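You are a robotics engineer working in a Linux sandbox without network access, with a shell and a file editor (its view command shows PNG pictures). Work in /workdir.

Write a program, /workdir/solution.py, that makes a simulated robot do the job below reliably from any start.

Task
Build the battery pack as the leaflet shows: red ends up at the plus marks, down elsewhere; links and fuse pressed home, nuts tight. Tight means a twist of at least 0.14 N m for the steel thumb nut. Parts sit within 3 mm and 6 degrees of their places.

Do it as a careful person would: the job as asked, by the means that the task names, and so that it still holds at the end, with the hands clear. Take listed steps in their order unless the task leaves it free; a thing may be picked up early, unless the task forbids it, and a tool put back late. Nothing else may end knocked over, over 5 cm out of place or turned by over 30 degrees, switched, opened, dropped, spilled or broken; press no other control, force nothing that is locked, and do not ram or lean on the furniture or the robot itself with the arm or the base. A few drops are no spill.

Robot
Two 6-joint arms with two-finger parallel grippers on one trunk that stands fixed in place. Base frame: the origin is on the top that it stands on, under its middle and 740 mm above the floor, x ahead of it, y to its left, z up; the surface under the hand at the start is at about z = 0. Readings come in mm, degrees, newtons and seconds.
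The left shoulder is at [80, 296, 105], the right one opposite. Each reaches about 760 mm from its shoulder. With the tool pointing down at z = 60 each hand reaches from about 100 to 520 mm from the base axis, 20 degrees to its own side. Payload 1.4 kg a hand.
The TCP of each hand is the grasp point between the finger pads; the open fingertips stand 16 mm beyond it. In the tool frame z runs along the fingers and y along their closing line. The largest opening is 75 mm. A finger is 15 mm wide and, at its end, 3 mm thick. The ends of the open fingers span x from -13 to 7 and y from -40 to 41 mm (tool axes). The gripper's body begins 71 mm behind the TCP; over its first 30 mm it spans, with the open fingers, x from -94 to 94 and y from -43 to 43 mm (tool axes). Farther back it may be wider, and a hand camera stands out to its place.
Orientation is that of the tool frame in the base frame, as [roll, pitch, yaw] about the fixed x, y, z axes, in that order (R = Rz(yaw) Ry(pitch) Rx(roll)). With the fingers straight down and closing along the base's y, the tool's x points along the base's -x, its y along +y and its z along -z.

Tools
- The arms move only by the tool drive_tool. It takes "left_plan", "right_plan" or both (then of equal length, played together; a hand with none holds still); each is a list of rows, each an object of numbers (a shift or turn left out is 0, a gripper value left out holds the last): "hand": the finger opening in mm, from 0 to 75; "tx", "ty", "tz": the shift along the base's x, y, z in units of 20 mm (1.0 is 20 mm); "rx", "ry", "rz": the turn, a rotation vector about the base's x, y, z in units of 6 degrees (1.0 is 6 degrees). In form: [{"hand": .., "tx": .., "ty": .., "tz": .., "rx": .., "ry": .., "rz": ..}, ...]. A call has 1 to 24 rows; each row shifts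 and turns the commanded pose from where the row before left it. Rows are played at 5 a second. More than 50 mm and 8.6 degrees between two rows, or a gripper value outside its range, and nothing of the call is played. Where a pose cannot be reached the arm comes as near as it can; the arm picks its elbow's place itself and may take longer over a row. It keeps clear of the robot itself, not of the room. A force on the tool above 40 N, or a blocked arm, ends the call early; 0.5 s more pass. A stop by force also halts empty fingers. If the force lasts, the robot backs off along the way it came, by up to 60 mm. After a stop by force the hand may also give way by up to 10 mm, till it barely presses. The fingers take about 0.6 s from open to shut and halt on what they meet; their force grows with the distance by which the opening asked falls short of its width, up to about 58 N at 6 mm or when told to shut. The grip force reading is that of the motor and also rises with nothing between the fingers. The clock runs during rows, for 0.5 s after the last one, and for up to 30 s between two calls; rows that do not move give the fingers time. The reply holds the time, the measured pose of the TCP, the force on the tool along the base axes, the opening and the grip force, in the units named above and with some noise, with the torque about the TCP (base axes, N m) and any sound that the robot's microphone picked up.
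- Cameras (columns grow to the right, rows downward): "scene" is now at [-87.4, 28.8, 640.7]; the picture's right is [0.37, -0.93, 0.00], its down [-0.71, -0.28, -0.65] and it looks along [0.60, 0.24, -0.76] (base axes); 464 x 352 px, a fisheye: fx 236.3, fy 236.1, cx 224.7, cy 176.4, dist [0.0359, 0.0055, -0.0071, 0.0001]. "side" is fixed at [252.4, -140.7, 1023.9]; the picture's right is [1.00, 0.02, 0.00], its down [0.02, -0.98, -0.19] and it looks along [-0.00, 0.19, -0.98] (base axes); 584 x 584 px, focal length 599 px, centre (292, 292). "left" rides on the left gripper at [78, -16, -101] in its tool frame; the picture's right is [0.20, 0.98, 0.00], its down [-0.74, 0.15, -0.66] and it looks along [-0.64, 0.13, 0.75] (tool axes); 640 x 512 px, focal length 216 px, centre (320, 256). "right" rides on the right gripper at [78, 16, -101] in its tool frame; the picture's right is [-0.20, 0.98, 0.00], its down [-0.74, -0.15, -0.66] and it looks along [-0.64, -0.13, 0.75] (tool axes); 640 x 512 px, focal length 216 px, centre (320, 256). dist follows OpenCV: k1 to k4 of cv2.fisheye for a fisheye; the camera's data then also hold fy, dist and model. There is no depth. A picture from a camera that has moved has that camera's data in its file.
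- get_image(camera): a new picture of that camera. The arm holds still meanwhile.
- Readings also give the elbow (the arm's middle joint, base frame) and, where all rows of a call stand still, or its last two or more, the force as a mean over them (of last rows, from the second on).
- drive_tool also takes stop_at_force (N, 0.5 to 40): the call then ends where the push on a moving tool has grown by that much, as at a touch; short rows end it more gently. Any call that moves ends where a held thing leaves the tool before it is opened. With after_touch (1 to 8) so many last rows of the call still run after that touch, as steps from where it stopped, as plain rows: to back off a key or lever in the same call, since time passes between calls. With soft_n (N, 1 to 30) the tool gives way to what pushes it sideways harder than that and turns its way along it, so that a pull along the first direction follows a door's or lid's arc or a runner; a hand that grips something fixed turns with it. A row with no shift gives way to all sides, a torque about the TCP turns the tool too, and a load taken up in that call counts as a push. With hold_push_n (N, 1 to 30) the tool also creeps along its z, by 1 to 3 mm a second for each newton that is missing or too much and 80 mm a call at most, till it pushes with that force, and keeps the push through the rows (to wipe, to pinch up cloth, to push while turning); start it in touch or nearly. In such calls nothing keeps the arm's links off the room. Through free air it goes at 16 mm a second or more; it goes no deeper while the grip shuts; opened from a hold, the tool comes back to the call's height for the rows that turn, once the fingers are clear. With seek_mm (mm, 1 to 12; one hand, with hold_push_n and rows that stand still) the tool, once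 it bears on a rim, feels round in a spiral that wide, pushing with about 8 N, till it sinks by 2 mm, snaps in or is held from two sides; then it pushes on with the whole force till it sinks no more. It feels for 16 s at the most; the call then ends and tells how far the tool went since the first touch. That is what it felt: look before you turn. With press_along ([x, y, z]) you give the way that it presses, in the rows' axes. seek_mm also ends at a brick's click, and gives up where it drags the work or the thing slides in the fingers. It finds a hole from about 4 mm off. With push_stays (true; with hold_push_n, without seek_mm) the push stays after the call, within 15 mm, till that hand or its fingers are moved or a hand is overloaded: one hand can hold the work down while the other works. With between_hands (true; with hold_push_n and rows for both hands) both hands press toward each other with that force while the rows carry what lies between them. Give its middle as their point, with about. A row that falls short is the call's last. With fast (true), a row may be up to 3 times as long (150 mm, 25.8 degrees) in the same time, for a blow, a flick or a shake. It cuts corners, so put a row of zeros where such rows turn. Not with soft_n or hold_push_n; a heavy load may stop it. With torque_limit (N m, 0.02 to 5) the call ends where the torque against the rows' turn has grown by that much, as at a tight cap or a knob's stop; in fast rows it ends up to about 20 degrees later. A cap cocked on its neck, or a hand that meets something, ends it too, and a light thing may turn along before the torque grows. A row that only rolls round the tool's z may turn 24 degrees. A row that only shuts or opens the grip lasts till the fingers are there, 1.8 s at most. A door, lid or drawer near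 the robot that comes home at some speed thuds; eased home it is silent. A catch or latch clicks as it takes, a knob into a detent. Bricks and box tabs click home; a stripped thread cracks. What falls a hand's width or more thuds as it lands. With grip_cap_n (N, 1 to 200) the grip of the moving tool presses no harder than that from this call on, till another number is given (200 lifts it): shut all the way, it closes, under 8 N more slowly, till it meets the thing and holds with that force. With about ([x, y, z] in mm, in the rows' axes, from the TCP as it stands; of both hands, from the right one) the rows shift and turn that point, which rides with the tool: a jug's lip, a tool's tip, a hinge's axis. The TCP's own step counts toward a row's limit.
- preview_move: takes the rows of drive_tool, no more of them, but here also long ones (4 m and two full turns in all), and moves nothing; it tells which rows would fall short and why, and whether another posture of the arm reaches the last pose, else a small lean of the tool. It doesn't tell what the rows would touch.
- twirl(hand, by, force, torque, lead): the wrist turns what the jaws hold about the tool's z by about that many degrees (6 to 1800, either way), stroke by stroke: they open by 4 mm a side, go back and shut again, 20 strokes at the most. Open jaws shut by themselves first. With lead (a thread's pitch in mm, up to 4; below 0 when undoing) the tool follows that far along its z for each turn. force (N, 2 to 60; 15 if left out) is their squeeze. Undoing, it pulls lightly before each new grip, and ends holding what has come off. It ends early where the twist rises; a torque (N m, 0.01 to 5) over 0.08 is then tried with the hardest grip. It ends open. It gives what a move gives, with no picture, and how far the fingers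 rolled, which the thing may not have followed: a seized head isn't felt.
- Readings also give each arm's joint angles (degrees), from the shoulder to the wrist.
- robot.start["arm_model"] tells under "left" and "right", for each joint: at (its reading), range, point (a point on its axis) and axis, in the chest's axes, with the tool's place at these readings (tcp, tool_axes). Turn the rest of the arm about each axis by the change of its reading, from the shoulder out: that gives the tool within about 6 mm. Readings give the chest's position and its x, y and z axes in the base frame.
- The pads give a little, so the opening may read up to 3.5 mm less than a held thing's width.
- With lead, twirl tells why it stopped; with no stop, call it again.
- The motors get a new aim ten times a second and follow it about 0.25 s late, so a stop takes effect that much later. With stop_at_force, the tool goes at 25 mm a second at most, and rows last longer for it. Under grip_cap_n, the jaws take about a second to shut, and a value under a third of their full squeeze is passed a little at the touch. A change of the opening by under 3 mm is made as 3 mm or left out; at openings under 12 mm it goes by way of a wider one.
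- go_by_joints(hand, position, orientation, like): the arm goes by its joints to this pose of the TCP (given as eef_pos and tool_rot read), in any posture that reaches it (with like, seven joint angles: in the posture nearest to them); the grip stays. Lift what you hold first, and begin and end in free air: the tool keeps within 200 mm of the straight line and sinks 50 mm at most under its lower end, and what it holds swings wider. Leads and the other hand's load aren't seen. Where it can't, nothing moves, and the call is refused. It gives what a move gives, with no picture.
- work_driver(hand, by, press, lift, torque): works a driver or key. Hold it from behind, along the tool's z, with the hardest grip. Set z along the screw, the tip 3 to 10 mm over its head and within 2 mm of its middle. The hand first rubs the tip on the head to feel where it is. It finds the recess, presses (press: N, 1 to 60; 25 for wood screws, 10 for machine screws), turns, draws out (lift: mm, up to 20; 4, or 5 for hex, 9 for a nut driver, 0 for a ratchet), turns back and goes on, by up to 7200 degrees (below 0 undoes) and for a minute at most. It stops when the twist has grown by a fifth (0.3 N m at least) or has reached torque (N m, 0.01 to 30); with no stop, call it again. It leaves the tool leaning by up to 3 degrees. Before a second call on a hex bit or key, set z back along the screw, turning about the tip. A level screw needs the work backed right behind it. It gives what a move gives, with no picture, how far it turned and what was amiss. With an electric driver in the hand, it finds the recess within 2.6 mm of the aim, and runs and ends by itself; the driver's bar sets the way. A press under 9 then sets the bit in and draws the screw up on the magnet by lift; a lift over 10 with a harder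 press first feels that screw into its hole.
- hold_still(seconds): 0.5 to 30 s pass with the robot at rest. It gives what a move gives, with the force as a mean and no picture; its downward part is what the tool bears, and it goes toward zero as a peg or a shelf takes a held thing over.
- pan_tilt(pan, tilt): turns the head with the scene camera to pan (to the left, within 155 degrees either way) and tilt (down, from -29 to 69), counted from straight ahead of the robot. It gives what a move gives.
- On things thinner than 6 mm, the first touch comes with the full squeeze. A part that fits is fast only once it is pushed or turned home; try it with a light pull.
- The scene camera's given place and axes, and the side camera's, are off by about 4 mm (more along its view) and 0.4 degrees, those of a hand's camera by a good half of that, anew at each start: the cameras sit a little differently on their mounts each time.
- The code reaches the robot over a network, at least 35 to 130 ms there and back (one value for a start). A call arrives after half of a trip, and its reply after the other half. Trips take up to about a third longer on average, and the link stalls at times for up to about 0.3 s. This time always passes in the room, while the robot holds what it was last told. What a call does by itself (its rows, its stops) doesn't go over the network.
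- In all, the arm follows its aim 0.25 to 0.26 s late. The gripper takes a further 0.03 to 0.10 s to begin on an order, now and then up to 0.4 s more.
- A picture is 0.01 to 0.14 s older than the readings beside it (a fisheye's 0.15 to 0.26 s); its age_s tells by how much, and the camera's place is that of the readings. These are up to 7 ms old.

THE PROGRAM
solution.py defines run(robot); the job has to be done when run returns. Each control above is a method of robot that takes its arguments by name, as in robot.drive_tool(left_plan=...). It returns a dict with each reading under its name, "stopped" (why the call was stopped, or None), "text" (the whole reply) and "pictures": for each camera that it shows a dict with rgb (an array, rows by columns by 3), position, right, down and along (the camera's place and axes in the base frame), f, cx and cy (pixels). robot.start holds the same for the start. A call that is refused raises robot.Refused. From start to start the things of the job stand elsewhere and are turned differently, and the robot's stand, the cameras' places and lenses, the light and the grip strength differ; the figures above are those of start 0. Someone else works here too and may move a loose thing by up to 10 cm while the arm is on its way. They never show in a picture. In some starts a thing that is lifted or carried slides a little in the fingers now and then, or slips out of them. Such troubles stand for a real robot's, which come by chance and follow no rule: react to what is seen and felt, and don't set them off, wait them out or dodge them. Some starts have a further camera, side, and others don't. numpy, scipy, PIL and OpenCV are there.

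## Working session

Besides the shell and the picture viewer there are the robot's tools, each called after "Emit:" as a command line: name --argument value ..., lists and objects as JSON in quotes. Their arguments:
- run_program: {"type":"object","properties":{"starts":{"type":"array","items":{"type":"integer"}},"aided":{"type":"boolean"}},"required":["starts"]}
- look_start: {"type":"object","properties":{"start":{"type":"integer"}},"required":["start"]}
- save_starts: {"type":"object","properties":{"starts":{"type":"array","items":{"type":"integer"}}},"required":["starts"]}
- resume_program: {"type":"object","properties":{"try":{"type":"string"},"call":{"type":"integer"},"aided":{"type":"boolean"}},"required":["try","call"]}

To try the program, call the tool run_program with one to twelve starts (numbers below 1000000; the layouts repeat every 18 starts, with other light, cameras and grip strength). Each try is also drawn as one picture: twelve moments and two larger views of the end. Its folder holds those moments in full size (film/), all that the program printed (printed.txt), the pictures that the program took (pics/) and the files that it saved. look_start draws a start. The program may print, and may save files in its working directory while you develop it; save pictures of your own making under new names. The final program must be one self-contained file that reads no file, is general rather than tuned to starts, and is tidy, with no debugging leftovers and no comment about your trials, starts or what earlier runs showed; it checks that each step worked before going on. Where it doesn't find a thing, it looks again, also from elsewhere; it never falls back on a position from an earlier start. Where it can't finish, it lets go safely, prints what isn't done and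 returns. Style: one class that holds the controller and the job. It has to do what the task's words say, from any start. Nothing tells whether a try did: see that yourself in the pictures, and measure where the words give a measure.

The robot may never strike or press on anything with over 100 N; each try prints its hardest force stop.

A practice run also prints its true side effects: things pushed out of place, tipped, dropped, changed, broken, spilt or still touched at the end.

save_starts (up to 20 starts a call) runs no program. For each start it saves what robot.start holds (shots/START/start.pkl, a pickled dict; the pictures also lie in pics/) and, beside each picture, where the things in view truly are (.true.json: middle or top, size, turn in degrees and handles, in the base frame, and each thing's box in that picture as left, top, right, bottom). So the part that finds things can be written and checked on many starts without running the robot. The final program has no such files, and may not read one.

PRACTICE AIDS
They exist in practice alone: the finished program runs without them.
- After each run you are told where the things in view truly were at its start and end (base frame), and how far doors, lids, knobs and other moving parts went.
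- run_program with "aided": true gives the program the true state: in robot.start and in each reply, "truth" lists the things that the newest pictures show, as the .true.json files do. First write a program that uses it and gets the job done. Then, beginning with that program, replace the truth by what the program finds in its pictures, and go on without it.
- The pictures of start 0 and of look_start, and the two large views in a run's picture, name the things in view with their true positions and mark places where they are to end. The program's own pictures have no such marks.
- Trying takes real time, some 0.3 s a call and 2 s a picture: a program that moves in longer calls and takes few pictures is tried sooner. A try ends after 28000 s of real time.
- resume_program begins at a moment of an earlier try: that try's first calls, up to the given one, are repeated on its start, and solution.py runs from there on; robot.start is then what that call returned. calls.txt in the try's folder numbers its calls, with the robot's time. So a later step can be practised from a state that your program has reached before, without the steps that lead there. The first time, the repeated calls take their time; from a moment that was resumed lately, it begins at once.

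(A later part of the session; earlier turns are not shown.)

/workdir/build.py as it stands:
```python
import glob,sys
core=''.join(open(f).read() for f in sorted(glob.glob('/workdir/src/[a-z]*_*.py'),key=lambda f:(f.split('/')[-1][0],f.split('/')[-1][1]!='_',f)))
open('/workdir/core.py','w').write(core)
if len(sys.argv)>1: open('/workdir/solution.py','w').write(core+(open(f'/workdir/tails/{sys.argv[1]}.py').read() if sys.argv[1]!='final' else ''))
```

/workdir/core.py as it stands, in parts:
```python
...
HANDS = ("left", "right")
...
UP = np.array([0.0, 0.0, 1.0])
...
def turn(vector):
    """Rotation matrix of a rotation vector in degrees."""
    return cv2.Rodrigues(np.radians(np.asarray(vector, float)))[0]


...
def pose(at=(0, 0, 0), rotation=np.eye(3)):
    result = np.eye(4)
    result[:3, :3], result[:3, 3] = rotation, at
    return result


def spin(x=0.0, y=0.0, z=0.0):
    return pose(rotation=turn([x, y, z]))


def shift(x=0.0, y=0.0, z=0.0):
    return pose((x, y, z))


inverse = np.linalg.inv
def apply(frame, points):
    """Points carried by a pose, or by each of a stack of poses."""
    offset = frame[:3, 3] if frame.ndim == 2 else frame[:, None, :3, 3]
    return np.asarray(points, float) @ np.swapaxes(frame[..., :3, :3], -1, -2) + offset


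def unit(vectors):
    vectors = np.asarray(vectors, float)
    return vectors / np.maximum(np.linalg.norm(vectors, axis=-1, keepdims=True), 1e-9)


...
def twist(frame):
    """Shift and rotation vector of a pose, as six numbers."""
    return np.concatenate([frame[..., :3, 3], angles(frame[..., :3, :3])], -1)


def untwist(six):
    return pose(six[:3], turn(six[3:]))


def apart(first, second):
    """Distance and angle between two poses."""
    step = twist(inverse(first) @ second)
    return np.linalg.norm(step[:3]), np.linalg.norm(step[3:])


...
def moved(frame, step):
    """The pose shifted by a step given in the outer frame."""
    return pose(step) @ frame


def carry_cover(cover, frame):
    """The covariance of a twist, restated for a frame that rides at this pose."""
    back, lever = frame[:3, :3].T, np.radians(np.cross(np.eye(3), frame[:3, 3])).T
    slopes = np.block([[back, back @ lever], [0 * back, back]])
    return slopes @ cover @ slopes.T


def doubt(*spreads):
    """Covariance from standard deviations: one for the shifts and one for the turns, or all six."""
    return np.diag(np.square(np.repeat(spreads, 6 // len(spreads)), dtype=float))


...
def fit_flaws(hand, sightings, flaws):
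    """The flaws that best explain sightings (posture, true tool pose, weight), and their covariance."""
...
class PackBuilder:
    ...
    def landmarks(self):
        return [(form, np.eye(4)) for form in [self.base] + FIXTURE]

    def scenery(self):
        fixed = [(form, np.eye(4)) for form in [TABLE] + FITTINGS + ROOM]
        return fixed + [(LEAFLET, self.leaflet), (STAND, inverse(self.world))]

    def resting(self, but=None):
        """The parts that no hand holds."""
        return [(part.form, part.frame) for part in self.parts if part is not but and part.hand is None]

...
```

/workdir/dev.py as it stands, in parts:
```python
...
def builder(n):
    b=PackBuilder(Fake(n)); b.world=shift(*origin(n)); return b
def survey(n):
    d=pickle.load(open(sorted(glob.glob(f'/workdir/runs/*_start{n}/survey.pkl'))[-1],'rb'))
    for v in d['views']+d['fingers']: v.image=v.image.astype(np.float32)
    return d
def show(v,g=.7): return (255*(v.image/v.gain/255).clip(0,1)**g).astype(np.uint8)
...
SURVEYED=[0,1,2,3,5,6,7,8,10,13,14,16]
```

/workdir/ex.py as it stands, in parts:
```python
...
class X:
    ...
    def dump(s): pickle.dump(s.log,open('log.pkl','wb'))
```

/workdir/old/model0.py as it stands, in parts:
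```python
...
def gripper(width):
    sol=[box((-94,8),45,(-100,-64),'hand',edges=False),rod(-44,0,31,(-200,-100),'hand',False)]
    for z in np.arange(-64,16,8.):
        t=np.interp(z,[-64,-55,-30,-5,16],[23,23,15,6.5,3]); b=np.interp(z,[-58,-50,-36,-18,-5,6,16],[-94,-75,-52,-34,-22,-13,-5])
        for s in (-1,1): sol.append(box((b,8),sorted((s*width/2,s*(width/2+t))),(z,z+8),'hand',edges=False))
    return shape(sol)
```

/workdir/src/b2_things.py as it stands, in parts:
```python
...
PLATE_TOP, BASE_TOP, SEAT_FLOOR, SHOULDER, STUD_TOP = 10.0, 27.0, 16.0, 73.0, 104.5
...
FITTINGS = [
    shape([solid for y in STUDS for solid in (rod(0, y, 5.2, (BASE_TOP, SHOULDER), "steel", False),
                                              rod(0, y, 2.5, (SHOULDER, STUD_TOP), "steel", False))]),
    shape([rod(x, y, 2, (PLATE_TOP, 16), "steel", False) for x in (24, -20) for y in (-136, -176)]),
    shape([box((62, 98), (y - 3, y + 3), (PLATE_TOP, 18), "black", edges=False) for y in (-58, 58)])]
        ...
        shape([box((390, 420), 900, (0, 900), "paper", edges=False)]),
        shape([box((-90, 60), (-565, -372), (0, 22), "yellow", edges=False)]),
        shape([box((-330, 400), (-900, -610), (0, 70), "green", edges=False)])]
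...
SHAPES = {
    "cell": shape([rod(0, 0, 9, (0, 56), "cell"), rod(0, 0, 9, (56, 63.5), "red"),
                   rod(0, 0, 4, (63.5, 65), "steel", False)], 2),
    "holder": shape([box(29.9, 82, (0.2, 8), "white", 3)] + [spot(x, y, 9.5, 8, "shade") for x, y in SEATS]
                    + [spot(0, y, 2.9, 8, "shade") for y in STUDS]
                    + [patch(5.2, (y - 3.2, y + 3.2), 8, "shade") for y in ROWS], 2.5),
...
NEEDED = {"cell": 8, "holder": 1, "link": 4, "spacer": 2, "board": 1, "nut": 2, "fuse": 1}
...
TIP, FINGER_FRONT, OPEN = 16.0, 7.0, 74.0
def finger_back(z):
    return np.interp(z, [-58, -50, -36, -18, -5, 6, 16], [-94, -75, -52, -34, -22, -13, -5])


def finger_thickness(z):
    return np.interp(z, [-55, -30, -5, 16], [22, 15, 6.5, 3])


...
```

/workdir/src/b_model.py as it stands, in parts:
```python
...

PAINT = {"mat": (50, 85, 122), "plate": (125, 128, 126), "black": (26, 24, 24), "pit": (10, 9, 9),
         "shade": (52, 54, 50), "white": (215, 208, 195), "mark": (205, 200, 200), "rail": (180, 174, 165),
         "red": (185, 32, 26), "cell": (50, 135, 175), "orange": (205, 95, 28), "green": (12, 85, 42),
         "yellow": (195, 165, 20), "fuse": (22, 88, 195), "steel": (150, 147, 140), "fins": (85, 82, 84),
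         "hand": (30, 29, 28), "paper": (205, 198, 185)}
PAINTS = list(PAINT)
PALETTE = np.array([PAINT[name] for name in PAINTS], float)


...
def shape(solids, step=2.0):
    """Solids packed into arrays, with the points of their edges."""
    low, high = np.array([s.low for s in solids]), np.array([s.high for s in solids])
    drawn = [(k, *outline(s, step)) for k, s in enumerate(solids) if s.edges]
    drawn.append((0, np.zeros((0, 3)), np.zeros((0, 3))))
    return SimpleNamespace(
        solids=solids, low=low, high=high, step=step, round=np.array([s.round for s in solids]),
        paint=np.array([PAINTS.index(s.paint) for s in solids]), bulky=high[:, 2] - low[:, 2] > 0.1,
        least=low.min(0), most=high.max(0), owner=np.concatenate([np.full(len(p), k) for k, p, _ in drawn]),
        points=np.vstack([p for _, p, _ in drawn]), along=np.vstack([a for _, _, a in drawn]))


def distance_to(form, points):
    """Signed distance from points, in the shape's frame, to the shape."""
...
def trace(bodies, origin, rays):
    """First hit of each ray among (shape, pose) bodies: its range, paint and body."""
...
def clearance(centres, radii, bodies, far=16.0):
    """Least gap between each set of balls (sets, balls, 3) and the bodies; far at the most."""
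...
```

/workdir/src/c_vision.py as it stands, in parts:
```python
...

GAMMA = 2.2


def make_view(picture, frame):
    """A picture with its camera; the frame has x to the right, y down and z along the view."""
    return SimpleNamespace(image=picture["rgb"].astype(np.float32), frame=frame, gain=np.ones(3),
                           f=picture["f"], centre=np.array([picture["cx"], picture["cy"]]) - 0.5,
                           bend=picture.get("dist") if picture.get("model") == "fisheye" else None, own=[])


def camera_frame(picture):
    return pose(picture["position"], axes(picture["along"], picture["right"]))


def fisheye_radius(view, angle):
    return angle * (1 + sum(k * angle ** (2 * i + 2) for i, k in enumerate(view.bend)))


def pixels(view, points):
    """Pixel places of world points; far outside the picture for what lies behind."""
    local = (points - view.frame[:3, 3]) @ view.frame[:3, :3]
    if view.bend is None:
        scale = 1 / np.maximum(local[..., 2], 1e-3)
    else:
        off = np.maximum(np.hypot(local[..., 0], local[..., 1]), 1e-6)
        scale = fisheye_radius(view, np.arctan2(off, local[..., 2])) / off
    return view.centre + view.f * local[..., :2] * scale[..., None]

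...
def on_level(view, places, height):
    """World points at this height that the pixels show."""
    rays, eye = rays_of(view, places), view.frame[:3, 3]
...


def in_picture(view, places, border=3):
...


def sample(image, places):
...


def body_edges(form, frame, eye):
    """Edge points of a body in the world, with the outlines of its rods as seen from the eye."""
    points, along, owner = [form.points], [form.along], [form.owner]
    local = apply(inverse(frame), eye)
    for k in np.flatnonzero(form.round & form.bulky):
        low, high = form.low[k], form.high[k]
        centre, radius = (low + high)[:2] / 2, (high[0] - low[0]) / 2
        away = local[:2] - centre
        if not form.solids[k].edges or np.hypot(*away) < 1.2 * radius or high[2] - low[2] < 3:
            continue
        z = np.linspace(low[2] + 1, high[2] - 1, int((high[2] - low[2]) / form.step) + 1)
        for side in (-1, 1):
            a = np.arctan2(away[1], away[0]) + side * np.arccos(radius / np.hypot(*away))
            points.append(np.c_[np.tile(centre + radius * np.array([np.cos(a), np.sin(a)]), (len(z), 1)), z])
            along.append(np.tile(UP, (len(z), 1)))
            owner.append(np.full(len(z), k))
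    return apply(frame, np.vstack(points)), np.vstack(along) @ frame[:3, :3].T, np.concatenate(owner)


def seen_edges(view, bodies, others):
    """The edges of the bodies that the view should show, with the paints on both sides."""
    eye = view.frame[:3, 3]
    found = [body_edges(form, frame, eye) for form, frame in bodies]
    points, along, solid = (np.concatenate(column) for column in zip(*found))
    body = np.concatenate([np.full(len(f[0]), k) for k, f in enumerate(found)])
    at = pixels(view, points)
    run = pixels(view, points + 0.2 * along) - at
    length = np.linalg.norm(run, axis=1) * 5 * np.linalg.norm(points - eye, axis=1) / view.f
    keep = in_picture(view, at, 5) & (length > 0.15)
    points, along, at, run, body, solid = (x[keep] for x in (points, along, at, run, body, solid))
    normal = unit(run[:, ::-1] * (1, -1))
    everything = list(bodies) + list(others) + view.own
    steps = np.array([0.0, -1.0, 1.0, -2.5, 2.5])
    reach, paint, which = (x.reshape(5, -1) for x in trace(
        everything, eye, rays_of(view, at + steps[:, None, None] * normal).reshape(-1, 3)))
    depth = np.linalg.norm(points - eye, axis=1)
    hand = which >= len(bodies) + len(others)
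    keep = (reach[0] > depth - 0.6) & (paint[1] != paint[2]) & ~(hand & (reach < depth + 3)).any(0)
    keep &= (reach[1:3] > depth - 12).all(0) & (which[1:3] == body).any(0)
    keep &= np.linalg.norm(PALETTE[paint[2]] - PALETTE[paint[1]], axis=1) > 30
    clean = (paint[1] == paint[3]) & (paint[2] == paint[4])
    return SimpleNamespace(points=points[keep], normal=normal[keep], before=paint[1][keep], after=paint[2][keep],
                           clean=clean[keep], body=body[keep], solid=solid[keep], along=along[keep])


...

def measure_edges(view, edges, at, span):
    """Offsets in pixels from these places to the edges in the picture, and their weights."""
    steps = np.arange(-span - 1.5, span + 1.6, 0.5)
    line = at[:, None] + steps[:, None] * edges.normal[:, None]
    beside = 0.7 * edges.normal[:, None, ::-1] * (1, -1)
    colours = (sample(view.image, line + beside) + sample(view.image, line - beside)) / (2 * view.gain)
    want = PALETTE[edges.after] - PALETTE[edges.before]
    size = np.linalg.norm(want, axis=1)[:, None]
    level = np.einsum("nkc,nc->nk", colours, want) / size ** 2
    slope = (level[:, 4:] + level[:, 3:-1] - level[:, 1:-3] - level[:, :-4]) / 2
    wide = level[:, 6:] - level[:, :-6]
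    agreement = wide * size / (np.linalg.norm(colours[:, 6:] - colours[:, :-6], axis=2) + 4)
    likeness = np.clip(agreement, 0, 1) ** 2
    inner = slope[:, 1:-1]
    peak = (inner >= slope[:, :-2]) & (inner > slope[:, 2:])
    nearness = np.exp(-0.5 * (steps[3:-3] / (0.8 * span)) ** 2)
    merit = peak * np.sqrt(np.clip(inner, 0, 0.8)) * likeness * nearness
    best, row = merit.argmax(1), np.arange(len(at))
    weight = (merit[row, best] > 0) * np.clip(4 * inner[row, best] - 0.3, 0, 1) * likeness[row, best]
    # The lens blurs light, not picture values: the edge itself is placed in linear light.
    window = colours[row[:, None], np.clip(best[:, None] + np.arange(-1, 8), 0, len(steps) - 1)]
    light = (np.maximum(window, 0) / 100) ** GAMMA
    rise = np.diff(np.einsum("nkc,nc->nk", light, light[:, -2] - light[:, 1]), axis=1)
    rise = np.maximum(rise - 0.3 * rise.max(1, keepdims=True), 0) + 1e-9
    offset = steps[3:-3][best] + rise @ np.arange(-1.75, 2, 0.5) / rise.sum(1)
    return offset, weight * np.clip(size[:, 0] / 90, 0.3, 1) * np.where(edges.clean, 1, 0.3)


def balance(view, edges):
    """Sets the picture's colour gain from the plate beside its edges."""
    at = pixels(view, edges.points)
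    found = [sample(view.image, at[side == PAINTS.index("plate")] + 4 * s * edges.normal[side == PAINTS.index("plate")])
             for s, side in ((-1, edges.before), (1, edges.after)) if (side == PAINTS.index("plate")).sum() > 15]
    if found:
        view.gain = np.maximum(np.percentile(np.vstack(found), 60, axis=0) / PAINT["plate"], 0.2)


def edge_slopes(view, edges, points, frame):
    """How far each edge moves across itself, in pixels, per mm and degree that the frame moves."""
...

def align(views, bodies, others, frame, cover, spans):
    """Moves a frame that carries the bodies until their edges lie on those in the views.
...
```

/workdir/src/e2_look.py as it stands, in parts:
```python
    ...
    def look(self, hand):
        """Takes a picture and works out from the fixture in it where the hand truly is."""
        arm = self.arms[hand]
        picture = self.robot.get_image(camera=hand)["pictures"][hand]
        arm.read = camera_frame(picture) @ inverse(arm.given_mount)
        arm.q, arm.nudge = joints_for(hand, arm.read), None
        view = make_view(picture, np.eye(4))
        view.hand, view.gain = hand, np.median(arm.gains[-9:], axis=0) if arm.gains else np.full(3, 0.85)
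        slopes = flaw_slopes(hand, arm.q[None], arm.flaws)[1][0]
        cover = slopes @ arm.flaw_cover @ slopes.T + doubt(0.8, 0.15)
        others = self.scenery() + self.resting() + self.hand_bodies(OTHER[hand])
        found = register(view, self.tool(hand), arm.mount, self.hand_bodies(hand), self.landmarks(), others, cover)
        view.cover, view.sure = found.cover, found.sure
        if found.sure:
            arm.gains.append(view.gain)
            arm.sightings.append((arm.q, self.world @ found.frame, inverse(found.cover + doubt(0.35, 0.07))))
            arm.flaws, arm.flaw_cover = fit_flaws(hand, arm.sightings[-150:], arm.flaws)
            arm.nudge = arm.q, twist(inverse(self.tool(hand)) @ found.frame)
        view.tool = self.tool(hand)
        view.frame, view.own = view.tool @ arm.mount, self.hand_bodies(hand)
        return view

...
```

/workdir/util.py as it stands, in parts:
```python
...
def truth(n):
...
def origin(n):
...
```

View /workdir/v/a.png

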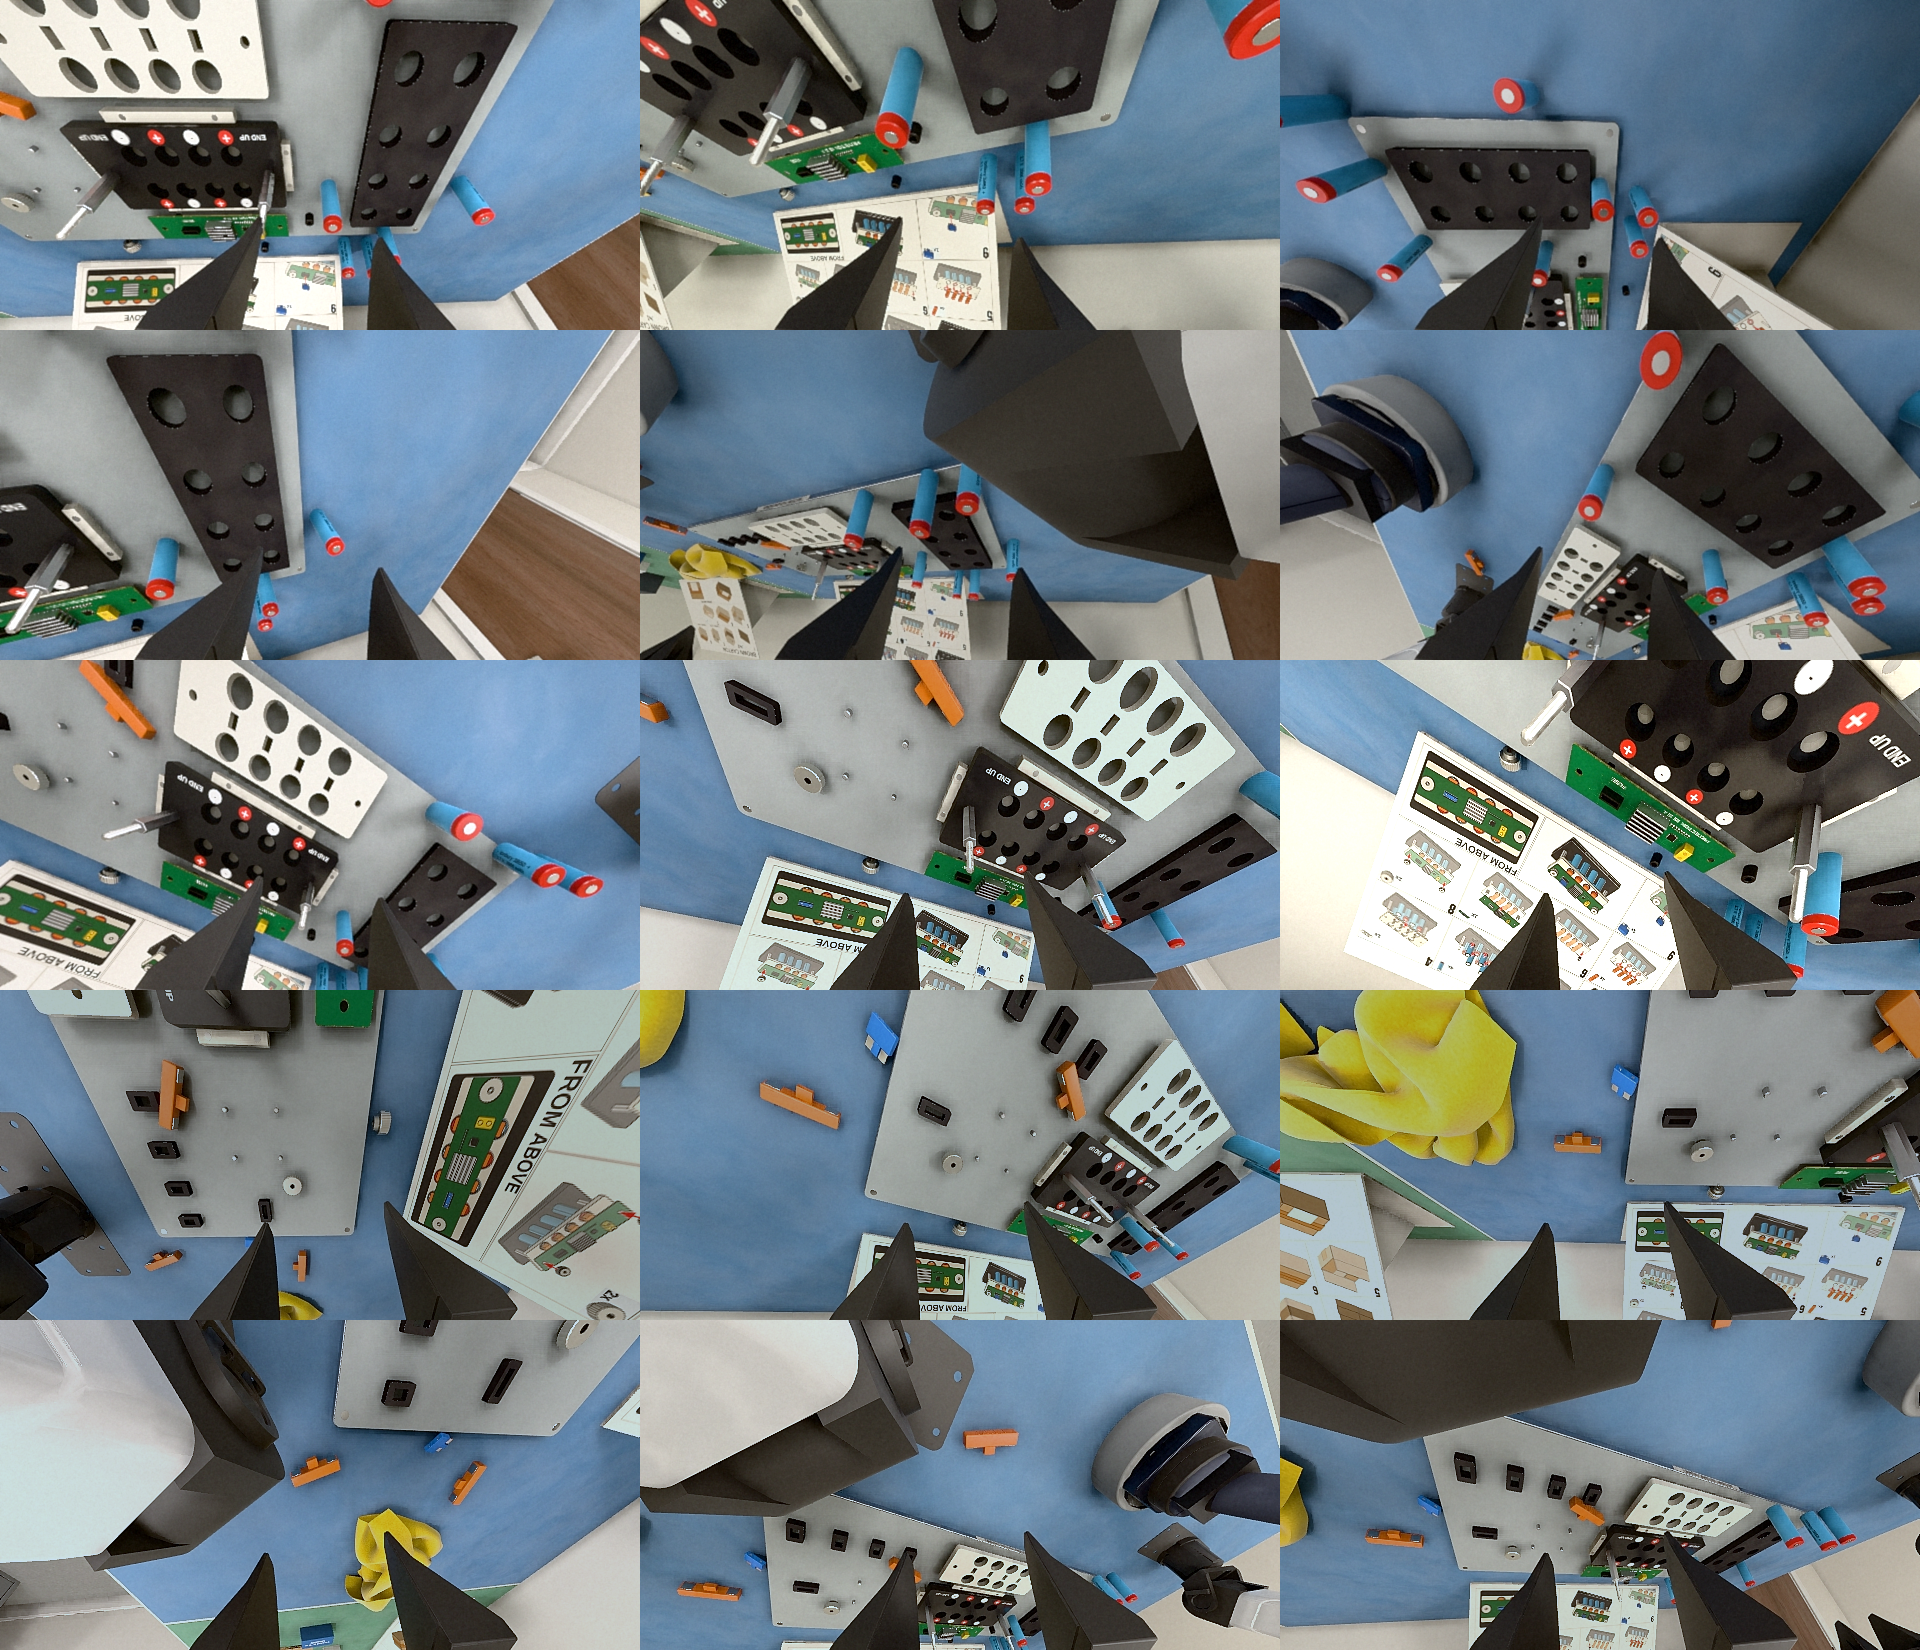

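```bash
cd /workdir; python - <<'E'
s=open('src/b_model.py').read()
a=s.index('PAINT = {'); b=s.index('PAINTS = list')
s=s[:a]+'''PAINT = {"mat": (62, 95, 128), "plate": (125, 128, 126), "black": (24, 23, 22), "pit": (10, 9, 9),
         "shade": (52, 54, 50), "white": (222, 218, 204), "mark": (205, 200, 200), "rail": (180, 174, 165),
         "red": (185, 38, 30), "cell": (45, 128, 168), "orange": (205, 98, 24), "green": (10, 90, 42),
         "yellow": (195, 165, 20), "fuse": (22, 88, 195), "steel": (170, 166, 155), "fins": (85, 82, 84),
         "hand": (30, 29, 28), "paper": (205, 198, 185)}
'''+s[b:]
s=s.replace("PALETTE = np.array([PAINT[name] for name in PAINTS], float)","PALETTE = np.array([PAINT[name] for name in PAINTS], float)\nCODE = {name: k for k, name in enumerate(PAINTS)}")
s=s.replace("PAINTS.index(s.paint)","CODE[s.paint]").replace("PAINTS = list(PAINT)\n","").replace("for name in PAINTS]","for name in PAINT]").replace("enumerate(PAINTS)","enumerate(PAINT)")
s=s.replace("PALETTE = np.array([PAINT[name] for name in PAINT], float)","PALETTE = np.array(list(PAINT.values()), float)")
open('src/b_model.py','w').write(s)

s=open('src/c_vision.py').read()
s=s.replace('PAINTS.index("plate")','CODE["plate"]')
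s=s.replace('''GAMMA = 2.2
''','''GAMMA = 2.2
VIVID = [CODE[name] for name in ("red", "cell", "orange", "green", "yellow", "fuse")]


def colour_table():
    """The paint that each colour stands for, in steps of 4; -1 where it stands for none."""
    r, g, b = np.meshgrid(*[np.arange(2.0, 256, 4)] * 3, indexing="ij")
    total = r + g + b
    grey = (np.abs(r / total - 0.34) < 0.055) & (np.abs(b / total - 0.325) < 0.055)
    rules = {"black": (total < 125) & (b < 1.4 * r + 12) & (r < 1.6 * b + 12) & (g < 1.3 * r + 12),
             "red": (r > 0.5 * total) & (g < 0.37 * r + 0.6 * np.minimum(b, g) - 0.03 * r) & (r > 60),
             "orange": (r > 0.5 * total) & (g < 0.68 * r) & (r > 60),
             "yellow": (b < 0.17 * total) & (g < 1.1 * r) & (r > 70),
             "green": (g > 0.48 * total) & (g > 1.3 * b) & (g > 35),
             "fuse": (r < 0.17 * total) & (g < 0.6 * b) & (b > 95),
             "cell": (r < 0.195 * total) & (g > 0.66 * b) & (g > 62),
             "mat": b > 1.3 * r, "white": grey & (total > 500), "plate": grey}
    return np.select(list(rules.values()), [CODE[name] for name in rules], -1).astype(np.int8)


COLOUR_TABLE = colour_table()


def classify(colours):
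    steps = np.clip(colours / 4, 0, 63).astype(int)
    return COLOUR_TABLE[steps[..., 0], steps[..., 1], steps[..., 2]]
''')
a=s.index('def measure_edges'); b=s.index("    # The lens blurs")
s=s[:a]+'''def measure_edges(view, edges, at, span):
    """Offsets in pixels from these places to the edges in the picture, and their weights.

    A vivid paint is known by its hue, whatever lies beside it; steel mirrors its surroundings, so
    any contrast counts there; elsewhere the colour has to change as the two paints say.
    """
    steps = np.arange(-span - 1.5, span + 1.6, 0.5)
    line = at[:, None] + steps[:, None] * edges.normal[:, None]
    beside = 0.7 * edges.normal[:, None, ::-1] * (1, -1)
    colours = (sample(view.image, line + beside) + sample(view.image, line - beside)) / (2 * view.gain)
    want = PALETTE[edges.after] - PALETTE[edges.before]
    size = np.linalg.norm(want, axis=1)[:, None]
    change = (colours[:, 4:] + colours[:, 3:-1] - colours[:, 1:-3] - colours[:, :-4]) / 2
    wide = colours[:, 6:] - colours[:, :-6]
    slope = np.einsum("nkc,nc->nk", change, want) / size ** 2
    likeness = np.clip(np.einsum("nkc,nc->nk", wide, want) / size / (np.linalg.norm(wide, axis=2) + 4), 0, 1) ** 2
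    own = np.where(edges.facing > 0, edges.before, edges.after)
    vivid = np.isin(own, VIVID)
    shiny = (own == CODE["steel"]) & (edges.before + edges.after - own != CODE["black"])
    if vivid.any() or shiny.any():
        inside = (classify(colours) == own[:, None]).astype(float)
        drop = (inside[:, :-6] + inside[:, 1:-5] - inside[:, 6:] - inside[:, 5:-1]) * edges.facing[:, None]
        likeness[vivid], likeness[shiny] = np.clip(drop[vivid], 0, 1), 0.45
        slope[vivid | shiny] = np.linalg.norm(change[vivid | shiny], axis=2) / 110
    inner = slope[:, 1:-1]
    peak = (inner >= slope[:, :-2]) & (inner > slope[:, 2:])
    nearness = np.exp(-0.5 * (steps[3:-3] / (0.8 * span)) ** 2)
    merit = peak * np.sqrt(np.clip(inner, 0, 0.8)) * likeness * nearness
    best, row = merit.argmax(1), np.arange(len(at))
    weight = (merit[row, best] > 0) * np.clip(4 * inner[row, best] - 0.3, 0, 1) * likeness[row, best]
'''+s[b:]
s=s.replace('''    clean = (paint[1] == paint[3]) & (paint[2] == paint[4])
    return SimpleNamespace(points=points[keep], normal=normal[keep], before=paint[1][keep], after=paint[2][keep],
                           clean=clean[keep], body=body[keep], solid=solid[keep], along=along[keep])''',
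'''    clean = (paint[1] == paint[3]) & (paint[2] == paint[4])
    facing = np.where((which[1] == body) & ((paint[1] == own) | (paint[2] != own) | (which[2] != body)), 1, -1)
    return SimpleNamespace(points=points[keep], normal=normal[keep], before=paint[1][keep], after=paint[2][keep],
                           clean=clean[keep], facing=facing[keep])''')
s=s.replace("points, along, solid = (np.concatenate","points, along, own = (np.concatenate").replace("points, along, at, run, body, solid = (x[keep] for x in (points, along, at, run, body, solid))","points, at, run, body, own = (x[keep] for x in (points, at, run, body, own))")
s=s.replace("np.vstack(along) @ frame[:3, :3].T, np.concatenate(owner)","np.vstack(along) @ frame[:3, :3].T, form.paint[np.concatenate(owner)]")
s=s.replace('"""Edge points of a body in the world, with the outlines of its rods as seen from the eye."""','"""Edge points of a body, with its rods\' outlines as seen from the eye; their directions and paints."""')
s=s.replace("    keep &= np.linalg.norm(PALETTE[paint[2]] - PALETTE[paint[1]], axis=1) > 30\n","    keep &= np.linalg.norm(PALETTE[paint[2]] - PALETTE[paint[1]], axis=1) > 30\n")
s+='''

FINGER_LEVELS = [-25, -18, -12, -5, 2, 8, 13, 16]
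FINGER_OUTER = ([6.2, 6.4, 6.1, 6.0, 6.0, 6.0, 6.3, 4.5], [12.6, 9.4, 7.5, 6.3, 5.1, 4.0, 2.9, 2.8])
FINGER_INNER = ([-38, -31, -27.8, -22.2, -15.8, -10.3, -6.4, -0.7], [0, 0, 0.8, 0.3, 0, 0, 0.1, 0.3])


def finger_edges(view, width):
    """The outline of both fingers in a view whose frame is the camera's pose in the tool frame."""
    points, along, outward = [], [], []
    for side in (-1, 1):
        for (x, y), out, last in [(FINGER_OUTER, 1, -24)] + [(FINGER_INNER, -1, -8)] * (width > 40):
            z = np.arange(14.5, last, -1.2)
            line = np.c_[np.interp(z, FINGER_LEVELS, x), side * (width / 2 + np.interp(z, FINGER_LEVELS, y)), z]
            points, along = points + [line], along + [np.gradient(line, axis=0)]
            outward.append(np.tile((0, side * out, 0), (len(z), 1)))
        points.append(np.tile((FINGER_OUTER[0][-1], side * (width / 2 + 0.7), TIP), (4, 1)))
        along, outward = along + [np.tile((0, 1, 0), (4, 1))], outward + [np.tile(UP, (4, 1))]
    points, along, outward = np.vstack(points), np.vstack(along), np.vstack(outward)
    at = pixels(view, points)
    normal = unit((pixels(view, points + 0.2 * along) - at)[:, ::-1] * (1, -1))
    normal *= np.sign(((pixels(view, points + 0.3 * outward) - at) * normal).sum(1))[:, None]
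    every = np.ones(len(at), int)
    return SimpleNamespace(points=points, normal=normal, before=CODE["hand"] * every, after=CODE["plate"] * every,
                           clean=every > 0, facing=every)


def fit_mount(views, mount):
    """The camera's pose in the tool frame at which the fingers lie where its views show them."""
    for span in (9, 7, 5, 4, 3, 2, 2):
        known, pull = np.eye(3), np.zeros(3)
        for view in views:
            view = SimpleNamespace(**{**vars(view), "frame": mount})
            edges = finger_edges(view, view.width)
            at, slopes = edge_slopes(view, edges, edges.points, np.eye(4))
            offset, weight = measure_edges(view, edges, at, span)
            weighted = slopes[:, :3].T * weight / (1 + (offset / (0.4 * span)) ** 2) ** 2
            known, pull = known + weighted @ slopes[:, :3], pull + weighted @ offset
        mount = moved(mount, -np.linalg.solve(known, pull))
    return mount
'''
open('src/c_vision.py','w').write(s)

s=open('src/b2_things.py').read()
s=s.replace("[-58, -50, -36, -18, -5, 6, 16], [-94, -75, -52, -34, -22, -13, -5]","[-58, -50, -36, -18, -5, 8, 13, 16], [-94, -75, -52, -34, -22.5, -10.8, -7, -3]")
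s=s.replace("[-55, -30, -5, 16], [22, 15, 6.5, 3]","[-55, -30, -12, 16], [22, 15, 7.6, 2.8]").replace("(0, 22), \"yellow\"","(0, 35), \"yellow\"")
open('src/b2_things.py','w').write(s)
E
cat > src/c2_find.py <<'E'


# ---------------------------------------------------------------- finding parts

WORK_LOW, WORK_HIGH = np.array([-390.0, -560, 0]), np.array([300.0, 580, 125])
SIDEWAYS, UPSIDE_DOWN = spin(x=90), spin(x=180)


def looks(paint, anchor, size, rests, headings):
    """How a kind is searched for: the paint and size of a telling blob, its place, and ways to lie."""
    ways = [spin(z=heading) @ rest for rest in rests for heading in
            ([0] if abs(rest[2, 2]) > 0.99 and headings == "round" else range(0, 360, 10))]
    return SimpleNamespace(paint=paint, anchor=np.array(anchor, float), size=size, rests=rests, ways=np.array(ways))


LOOKS = {
    "cell": looks("red", (0, 0, 60), (5, 26), [np.eye(4), SIDEWAYS, UPSIDE_DOWN], "round"),
    "holder": looks("white", (0, 0, 6), (45, 150), [np.eye(4), UPSIDE_DOWN], "all"),
    "link": looks("orange", (0, 0, 4), (9, 45), [SIDEWAYS, UPSIDE_DOWN, np.eye(4), spin(x=135), spin(x=50)], "all"),
    "spacer": looks("black", (0, 0, 7), (7, 20), [np.eye(4), SIDEWAYS], "round"),
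    "board": looks("green", (0, 0, 2), (25, 120), [np.eye(4), spin(x=0, y=25), spin(y=-25), UPSIDE_DOWN], "all"),
    "nut": looks("steel", (0, 0, 10), (5, 26), [np.eye(4), SIDEWAYS, UPSIDE_DOWN], "round"),
    "fuse": looks("fuse", (0, 0, 4), (6, 24), [SIDEWAYS, spin(x=55), spin(x=125), UPSIDE_DOWN], "all")}


def paint_map(view):
    """The paint of each pixel; grey that stands out from its surroundings counts as steel."""
    if not hasattr(view, "paints"):
        colours = view.image / view.gain.astype(np.float32)
        view.paints = classify(colours)
        grey = np.isin(view.paints, [CODE["plate"], CODE["white"]])
        level = np.clip(colours[..., 0] * 0.8, 0, 255).astype(np.uint8)
        view.steel = grey & (level > 1.1 * cv2.medianBlur(level, 41) + 4)
    return view.paints


def corners(solid):
    if not solid.round:
        return np.array(list(itertools.product(*zip(solid.low, solid.high))))
    ring = np.exp(2j * np.pi * np.arange(10) / 10) * (solid.high[0] - solid.low[0]) / 1.92
    middle = (solid.low + solid.high) / 2
    return np.vstack([np.c_[middle[0] + ring.real, middle[1] + ring.imag, np.full(10, z)]
                      for z in (solid.low[2], solid.high[2])])


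def known_map(view, bodies, paint):
    """Where the bodies cover the view: their range in each pixel, and the pixels that may have this paint."""
    reach, explained = np.full(view.image.shape[:2], 1e5, np.float32), np.zeros(view.image.shape[:2], np.uint8)
    kin = {"black": ("black", "pit", "shade", "hand", "fins", "white"), "white": ("white", "paper"),
           "steel": tuple(PAINT), "red": ("red", "orange"), "orange": ("red", "orange")}.get(paint, (paint,))
    eye, drawn = view.frame[:3, 3], []
    for form, frame in bodies:
        for solid in form.solids:
            points = apply(frame, corners(solid))
            if ((points - eye) @ view.frame[:3, 2]).min() > 8:
                hull = cv2.convexHull(np.round(pixels(view, points)).astype(np.int32))
                drawn.append((np.linalg.norm(points.mean(0) - eye), hull, solid.paint))
    for distance, hull, own in sorted(drawn, key=lambda entry: -entry[0]):
        cv2.fillConvexPoly(reach, hull, float(distance))
        if own in kin:
            cv2.fillConvexPoly(explained, hull, 1)
    return reach, cv2.dilate(explained, np.ones((3, 3))) > 0


def evidence(view, bodies, paint):
    """The blobs of a paint that no known body explains, as a map and as a list of centres and sizes."""
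    paints = paint_map(view)
    reach, explained = known_map(view, bodies + view.own, paint)
    mask = ((view.steel if paint == "steel" else paints == CODE[paint]) & ~explained).astype(np.uint8)
    if paint in ("steel", "green", "white"):
        mask = cv2.morphologyEx(mask, cv2.MORPH_CLOSE, np.ones((5, 5)))
    outlines = [line for line in cv2.findContours(mask, cv2.RETR_EXTERNAL, cv2.CHAIN_APPROX_SIMPLE)[0]
                if cv2.contourArea(line) > 4]
    filled = cv2.drawContours(np.zeros_like(mask), outlines, -1, 1, cv2.FILLED)
    moments = [cv2.moments(line) for line in outlines]
    return SimpleNamespace(view=view, reach=reach, explained=explained, filled=filled,
                           depth=cv2.distanceTransform(filled, cv2.DIST_L2, 3),
                           blobs=[(m["m10"] / m["m00"], m["m01"] / m["m00"], m["m00"] ** 0.5 + 1) for m in moments])


def lookup(proof, points):
    """Rows and columns of world points in a view, and whether the view should show them."""
    view = proof.view
    at = pixels(view, points)
    shown = in_picture(view, at, 1)
    column, row = np.moveaxis(np.where(shown[..., None], np.round(at), 0).astype(int), -1, 0)
    return row, column, shown & (proof.reach[row, column] > np.linalg.norm(points - view.frame[:3, 3], axis=-1) - 6)


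def seeds(kind, proofs, free):
    """Places, best first, at which the rays through a kind's blobs meet in several views."""
    heights, lines, (least, most) = np.arange(2.0, WORK_HIGH[2], 2), [], LOOKS[kind].size
    for proof in proofs:
        view = proof.view
        for x, y, size in proof.blobs:
            line = on_level(view, np.tile((x, y), (len(heights), 1)), heights)
            depth = (line - view.frame[:3, 3]) @ view.frame[:3, 2]
            fits = (size * depth > least * view.f) & (size * depth < 1.4 * most * view.f)
            fits &= ((line > WORK_LOW) & (line < WORK_HIGH)).all(1)
            if fits.any():
                lines.append(np.where(fits[:, None], line, 1e4))
    if not lines:
        return []
    lines = np.array(lines)
    votes, hits = np.zeros(lines.shape[:2]), np.zeros(lines.shape[:2])
    for proof in proofs:
        row, column, shown = lookup(proof, lines)
        depth = proof.depth[row, column]
        hits += shown & (depth > 0)
        votes += shown * np.where(depth > 0, 1 + 0.08 * np.minimum(depth, 6), np.where(proof.explained[row, column], 0, -0.7))
    votes[(hits < 2) | (lines[..., 0] > 5e3)] = -9
    best, found = votes.argmax(1), []
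    for k in np.argsort(-votes.max(1)):
        point = lines[k, best[k]]
        if votes[k, best[k]] > 0.8 and all(np.linalg.norm(point - other) > 0.5 * most for other in found) and free(point):
            found.append(point)
    return found


def probes(kind):
    """Points just under the coloured skin of a kind, with their paints."""
    form = SHAPES[kind]
    middle = ((form.low + form.high) / 2)[form.owner]
    inset = form.points - np.clip(form.points - middle, -1, 1)
    points = np.vstack([inset, (inset + middle) / 2])[np.tile(form.bulky[form.owner], 2)]
    paints = np.tile(form.paint[form.owner], 2)[np.tile(form.bulky[form.owner], 2)]
    few = np.linspace(0, len(points) - 1, 60).astype(int)
    return points[few], paints[few]


def agreement(kind, proofs, frames):
    """For each pose of a part, how well the views show its paints there: 0 to 1."""
    points, paints = probes(kind)
    points, total, count = apply(frames, points), 0.0, 1e-6
    for proof in proofs:
        row, column, shown = lookup(proof, points)
        seen = proof.view.paints[row, column]
        match = np.where(seen == paints, 1, 0.7 * (np.isin(seen, paints) | (proof.filled[row, column] > 0)))
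        total, count = total + np.where(shown, match, 0.4).sum(1), count + len(paints)
    return total / count


def views_of(point, views, bodies, count):
    """The views that show a point best: near, unhidden and from different sides."""
    ranked = []
    for view in views:
        way = point - view.frame[:3, 3]
        if in_picture(view, pixels(view, point), 8):
            hidden = trace(bodies + view.own, view.frame[:3, 3], unit(way)[None])[0][0] < np.linalg.norm(way) - 12
            ranked.append([(way @ view.frame[:3, 2] + np.linalg.norm(way)) * (1 + hidden + 0.3 * (not view.sure)),
                           unit(way), view])
    chosen = []
    while ranked and len(chosen) < count:
        _, way, view = ranked.pop(int(np.argmin([entry[0] for entry in ranked])))
        chosen.append(view)
        for entry in ranked:
            entry[0] *= 1 + 0.8 * np.exp(-np.sum((entry[1] - way) ** 2) / 0.3 ** 2)
    return chosen


def level_doubt(frame, across, height, tilt, heading):
    """Covariance, in a body's own axes, of doubts that are given in the world's."""
    return carry_cover(doubt(across, across, height, tilt, tilt, heading), pose(rotation=frame[:3, :3]))


def laid_flat(kind, frame):
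    """The pose made exact, if the part very nearly rests on a level surface; else None."""
    for rest in LOOKS[kind].rests:
        down = rest[2, :3] * (np.sign(rest[2, :3] @ frame[2, :3]) if abs(rest[2, 2]) < 0.01 or kind == "spacer" else 1)
        if SHAPES[kind].round.all() and abs(rest[2, 2]) < 0.01:
            down = unit(frame[2, :3] * (1, 1, 0))
        lean = np.cross(frame[:3, :3] @ down, UP)
        if np.abs(rest[2, :3]).max() < 0.99 or down @ frame[2, :3] < np.cos(np.radians(FLAT_WITHIN.get(kind, 3))):
            continue
        middle = apply(frame, (SHAPES[kind].least + SHAPES[kind].most) / 2)
        flat = pose(middle, turn(np.degrees(lean))) @ pose(-middle) @ frame
        lowest = apply(flat, SHAPES[kind].points)[:, 2].min() - 0.15
        for level in (0.0, PLATE_TOP, 18.0):
            if abs(lowest - level) < 1.6:
                return moved(flat, (0, 0, level - lowest))
    return None


FLAT_WITHIN = {"spacer": 9, "nut": 10, "fuse": 6, "board": 1, "holder": 1}


def fit_resting(kind, frame, views, others, spans):
    """Fits a part that lies about to the views, and lays it flat where it is nearly so."""
    form = SHAPES[kind]
    found = align(views, [(form, frame)], others, frame, doubt(4, 8), spans)
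    flat = laid_flat(kind, found.frame)
    if flat is not None:
        level = align(views, [(form, flat)], others, flat, level_doubt(flat, 2, 0.2, 0.2, 4), (2, 2))
        if level.score > found.score - 0.08:
            level.flat = True
            return level
    found.flat = False
    return found


def search(kind, views, bodies, others, free, wanted, random):
    """Up to so many parts of a kind, beside the known bodies, that the views show."""
    proofs, guide, found = [evidence(view, bodies, LOOKS[kind].paint) for view in views], LOOKS[kind], []
    middle = (SHAPES[kind].least + SHAPES[kind].most) / 2
    for seed in seeds(kind, proofs, free)[:2 * wanted + 6]:
        if any(distance_to(SHAPES[kind], apply(inverse(fit.frame), [seed]))[0] < 3 for fit in found):
            continue
        known = others + [(SHAPES[kind], fit.frame) for fit in found]
        best = views_of(seed, views, known, 5)
        near = [proof for proof in proofs if any(proof.view is view for view in best)]
        frames = pose(seed) @ guide.ways @ pose(-guide.anchor)
        scores, starts = agreement(kind, near, frames), []
        for k in np.argsort(-scores):
            if len(starts) < 4 and all(apart(frames[k], other)[1] > 25 for other in starts):
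                starts.append(frames[k])
        fits = []
        for frame in starts:
            for scale in (1.0, 0.6, 0.35):
                moves = scale * random.normal(size=(90, 6)) * np.repeat([1.5 + 0.08 * guide.size[1], 6], 3)
                tries = np.array([frame] + [frame @ pose(middle) @ untwist(move) @ pose(-middle) for move in moves])
                merit = agreement(kind, near, tries)
                frame = tries[np.argmax(merit)]
            fits.append((merit.max(), frame))
        top = max(merit for merit, _ in fits)
        frames = [frame for merit, frame in fits if merit > max(0.45, top - 0.08)]
        frames += starts[:1] if kind in ("nut", "spacer") and frames else []
        fits = [fit_resting(kind, frame, best[:4], known, (5, 4, 3, 2, 2)) for frame in frames]
        fits = [fit for fit in fits if fit.count > 25 and free(apply(fit.frame, middle))]
        if fits:
            fit = max(fits, key=lambda fit: fit.score + 0.06 * fit.flat)
            if fit.score > 0.5 and not any(
                    np.linalg.norm(apply(fit.frame, middle) - apply(other.frame, middle)) < 8 for other in found):
                found.append(fit)
        if sum(fit.score > 0.72 for fit in found) >= wanted:
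            break
    return sorted(found, key=lambda fit: -fit.score)[:wanted]


def leaflet_in(views):
    """The pose of the leaflet's stand, from the line where its paper meets the mat; None if unseen."""
    x, y = np.meshgrid(np.arange(136.0, 216, 2), np.arange(-300.0, 301, 10))
    points, paper = np.stack([x, y, 0 * x], -1), np.zeros(x.shape)
    for view in views:
        at = pixels(view, points)
        shown = in_picture(view, at)
        seen = paint_map(view)[tuple(np.where(shown[..., None], np.round(at), 0).astype(int)[..., ::-1].transpose(2, 0, 1))]
        paper += shown * (np.isin(seen, [CODE["white"], CODE["plate"]]) * 1.0 - (seen == CODE["mat"]))
    paper = np.clip(paper, -2, 2)
    tries = [(foot, slope, middle) for foot in range(142, 205, 2) for slope in np.linspace(-0.12, 0.12, 17)
             for middle in range(-80, 81, 10)]
    merit = [(paper * (np.abs(y - middle) < 210) * (x > foot - slope * (y - middle))).sum() for foot, slope, middle in tries]
    foot, slope, middle = tries[int(np.argmax(merit))]
    return shift(foot - 1, middle) @ spin(z=np.degrees(slope)) @ spin(y=14) if max(merit) > 300 else None
E
cat >> src/e2_look.py <<'E'

    def calibrate(self, hand, views):
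        """Finds from the fingers in these views how the camera truly sits on the gripper."""
        arm = self.arms[hand]
        views = [view for view in views if view.hand == hand]
        mount = fit_mount(views, moved(arm.mount, arm.flaws[24:27]))
        change, arm.mount, arm.nudge = arm.mount @ inverse(mount), mount, None
        arm.sightings = [(q, tool @ change, weight) for q, tool, weight in arm.sightings]
        arm.flaws, arm.flaw_cover = fit_flaws(hand, arm.sightings, arm.flaws)
        for view in views:
            view.own = [(form, frame @ change) for form, frame in view.own]

    def free_place(self, point):
        """Whether a loose part can be at this point: before the leaflet and inside nothing known."""
        local = apply(inverse(self.leaflet), point)
        behind = local[0] > 0 and abs(local[1]) < 215
        bodies = self.landmarks() + [(form, np.eye(4)) for form in FITTINGS] + self.resting()
        return not behind and point[2] > 0.5 and clearance(point[None, None], np.zeros(1), bodies)[0] > 1

    def detect(self, views):
        """Adds the parts that are missing from the model and that these views show."""
        for kind in ("holder", "board", "cell", "link", "fuse", "spacer", "nut"):
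            missing = NEEDED[kind] - sum(part.kind == kind for part in self.parts)
            if missing > 0:
                bodies = self.landmarks()[:1] + self.landmarks()[2:] + [(form, np.eye(4)) for form in FITTINGS] + self.resting()
                others = self.landmarks() + self.scenery() + self.resting()
                for fit in search(kind, views, bodies, others, self.free_place, missing, self.random):
                    self.parts.append(SimpleNamespace(kind=kind, form=SHAPES[kind], frame=fit.frame, flat=fit.flat,
                                                      score=fit.score, hand=None, place=None, setbacks=0))
E
sed -i 's/view.tool = self.tool(hand)/view.tool, view.width = self.tool(hand), arm.width/' src/e2_look.py; python build.py; cat > t9.py <<'E'
from dev import *
import sys
def loaded(n):
    d=survey(n); b=builder(n); b.world=d['world']
    for h in HANDS:
        for k in ('flaws','flaw_cover','sightings','given_mount','mount'): setattr(b.arms[h],k,getattr(d['arms'][h],k))
    b.views=d['views']; b.fingers=d['fingers']; return b
if __name__=='__main__':
  for n in [int(a) for a in sys.argv[1:]] or SURVEYED:
    b=loaded(n); t=time.time(); L=leaflet_in(b.views); b.leaflet=L if L is not None else b.leaflet; t1=time.time()
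    b.detect(b.views); O=origin(n); out={}
    for p in b.parts:
        c=apply(p.frame,(p.form.least+p.form.most)/2); T=[np.linalg.norm(np.array(x['centre'])-O-c) for x in truth(n) if x['name'].endswith(p.kind)]
        tilt=np.degrees(np.arccos(np.clip(p.frame[2,2],-1,1)))
        out.setdefault(p.kind,[]).append(('%.1f'%min(T) if T and min(T)<3 else '(%d,%d,%d)'%tuple(c))+'/%d'%(100*p.score)+('' if p.flat and tilt<1 else '%s%d'%('f' if p.flat else 't',round(tilt))))
    print(n,twist(b.leaflet)[[0,1,5]],'%.0fs'%(time.time()-t1),' | '.join(k+('!!' if len(out.get(k,[]))<NEEDED[k] else '')+' '+' '.join(out.get(k,[])) for k in NEEDED))
    pickle.dump((b.parts,b.leaflet),open(f'/workdir/v/parts{n}.pkl','wb'))
E
python t9.py 2 3
```

```text
2 [169. -50.   0.] 13s cell 0.3/70 0.3/67 0.3/66 0.3/66 0.4/65 0.2/60 0.3/60 0.3/52 | holder 0.3/96 | link!! 1.0/63f90 | spacer 0.6/87 0.4/83 | board (80,0,13)/76t179 | nut!! (122,-145,11)/59t96 | fuse (-19,-280,3)/50t52
3 [177.  -30.    2.6] 13s cell 0.3/78 0.4/74 0.3/72 0.4/72 0.3/69 0.3/69 0.5/65 0.4/60 | holder 0.2/95 | link!! 0.8/78f90 0.7/77f90 0.7/69f90 | spacer 0.5/76 0.6/75 | board!!  | nut!! (107,39,21)/54t100 | fuse!! 
```

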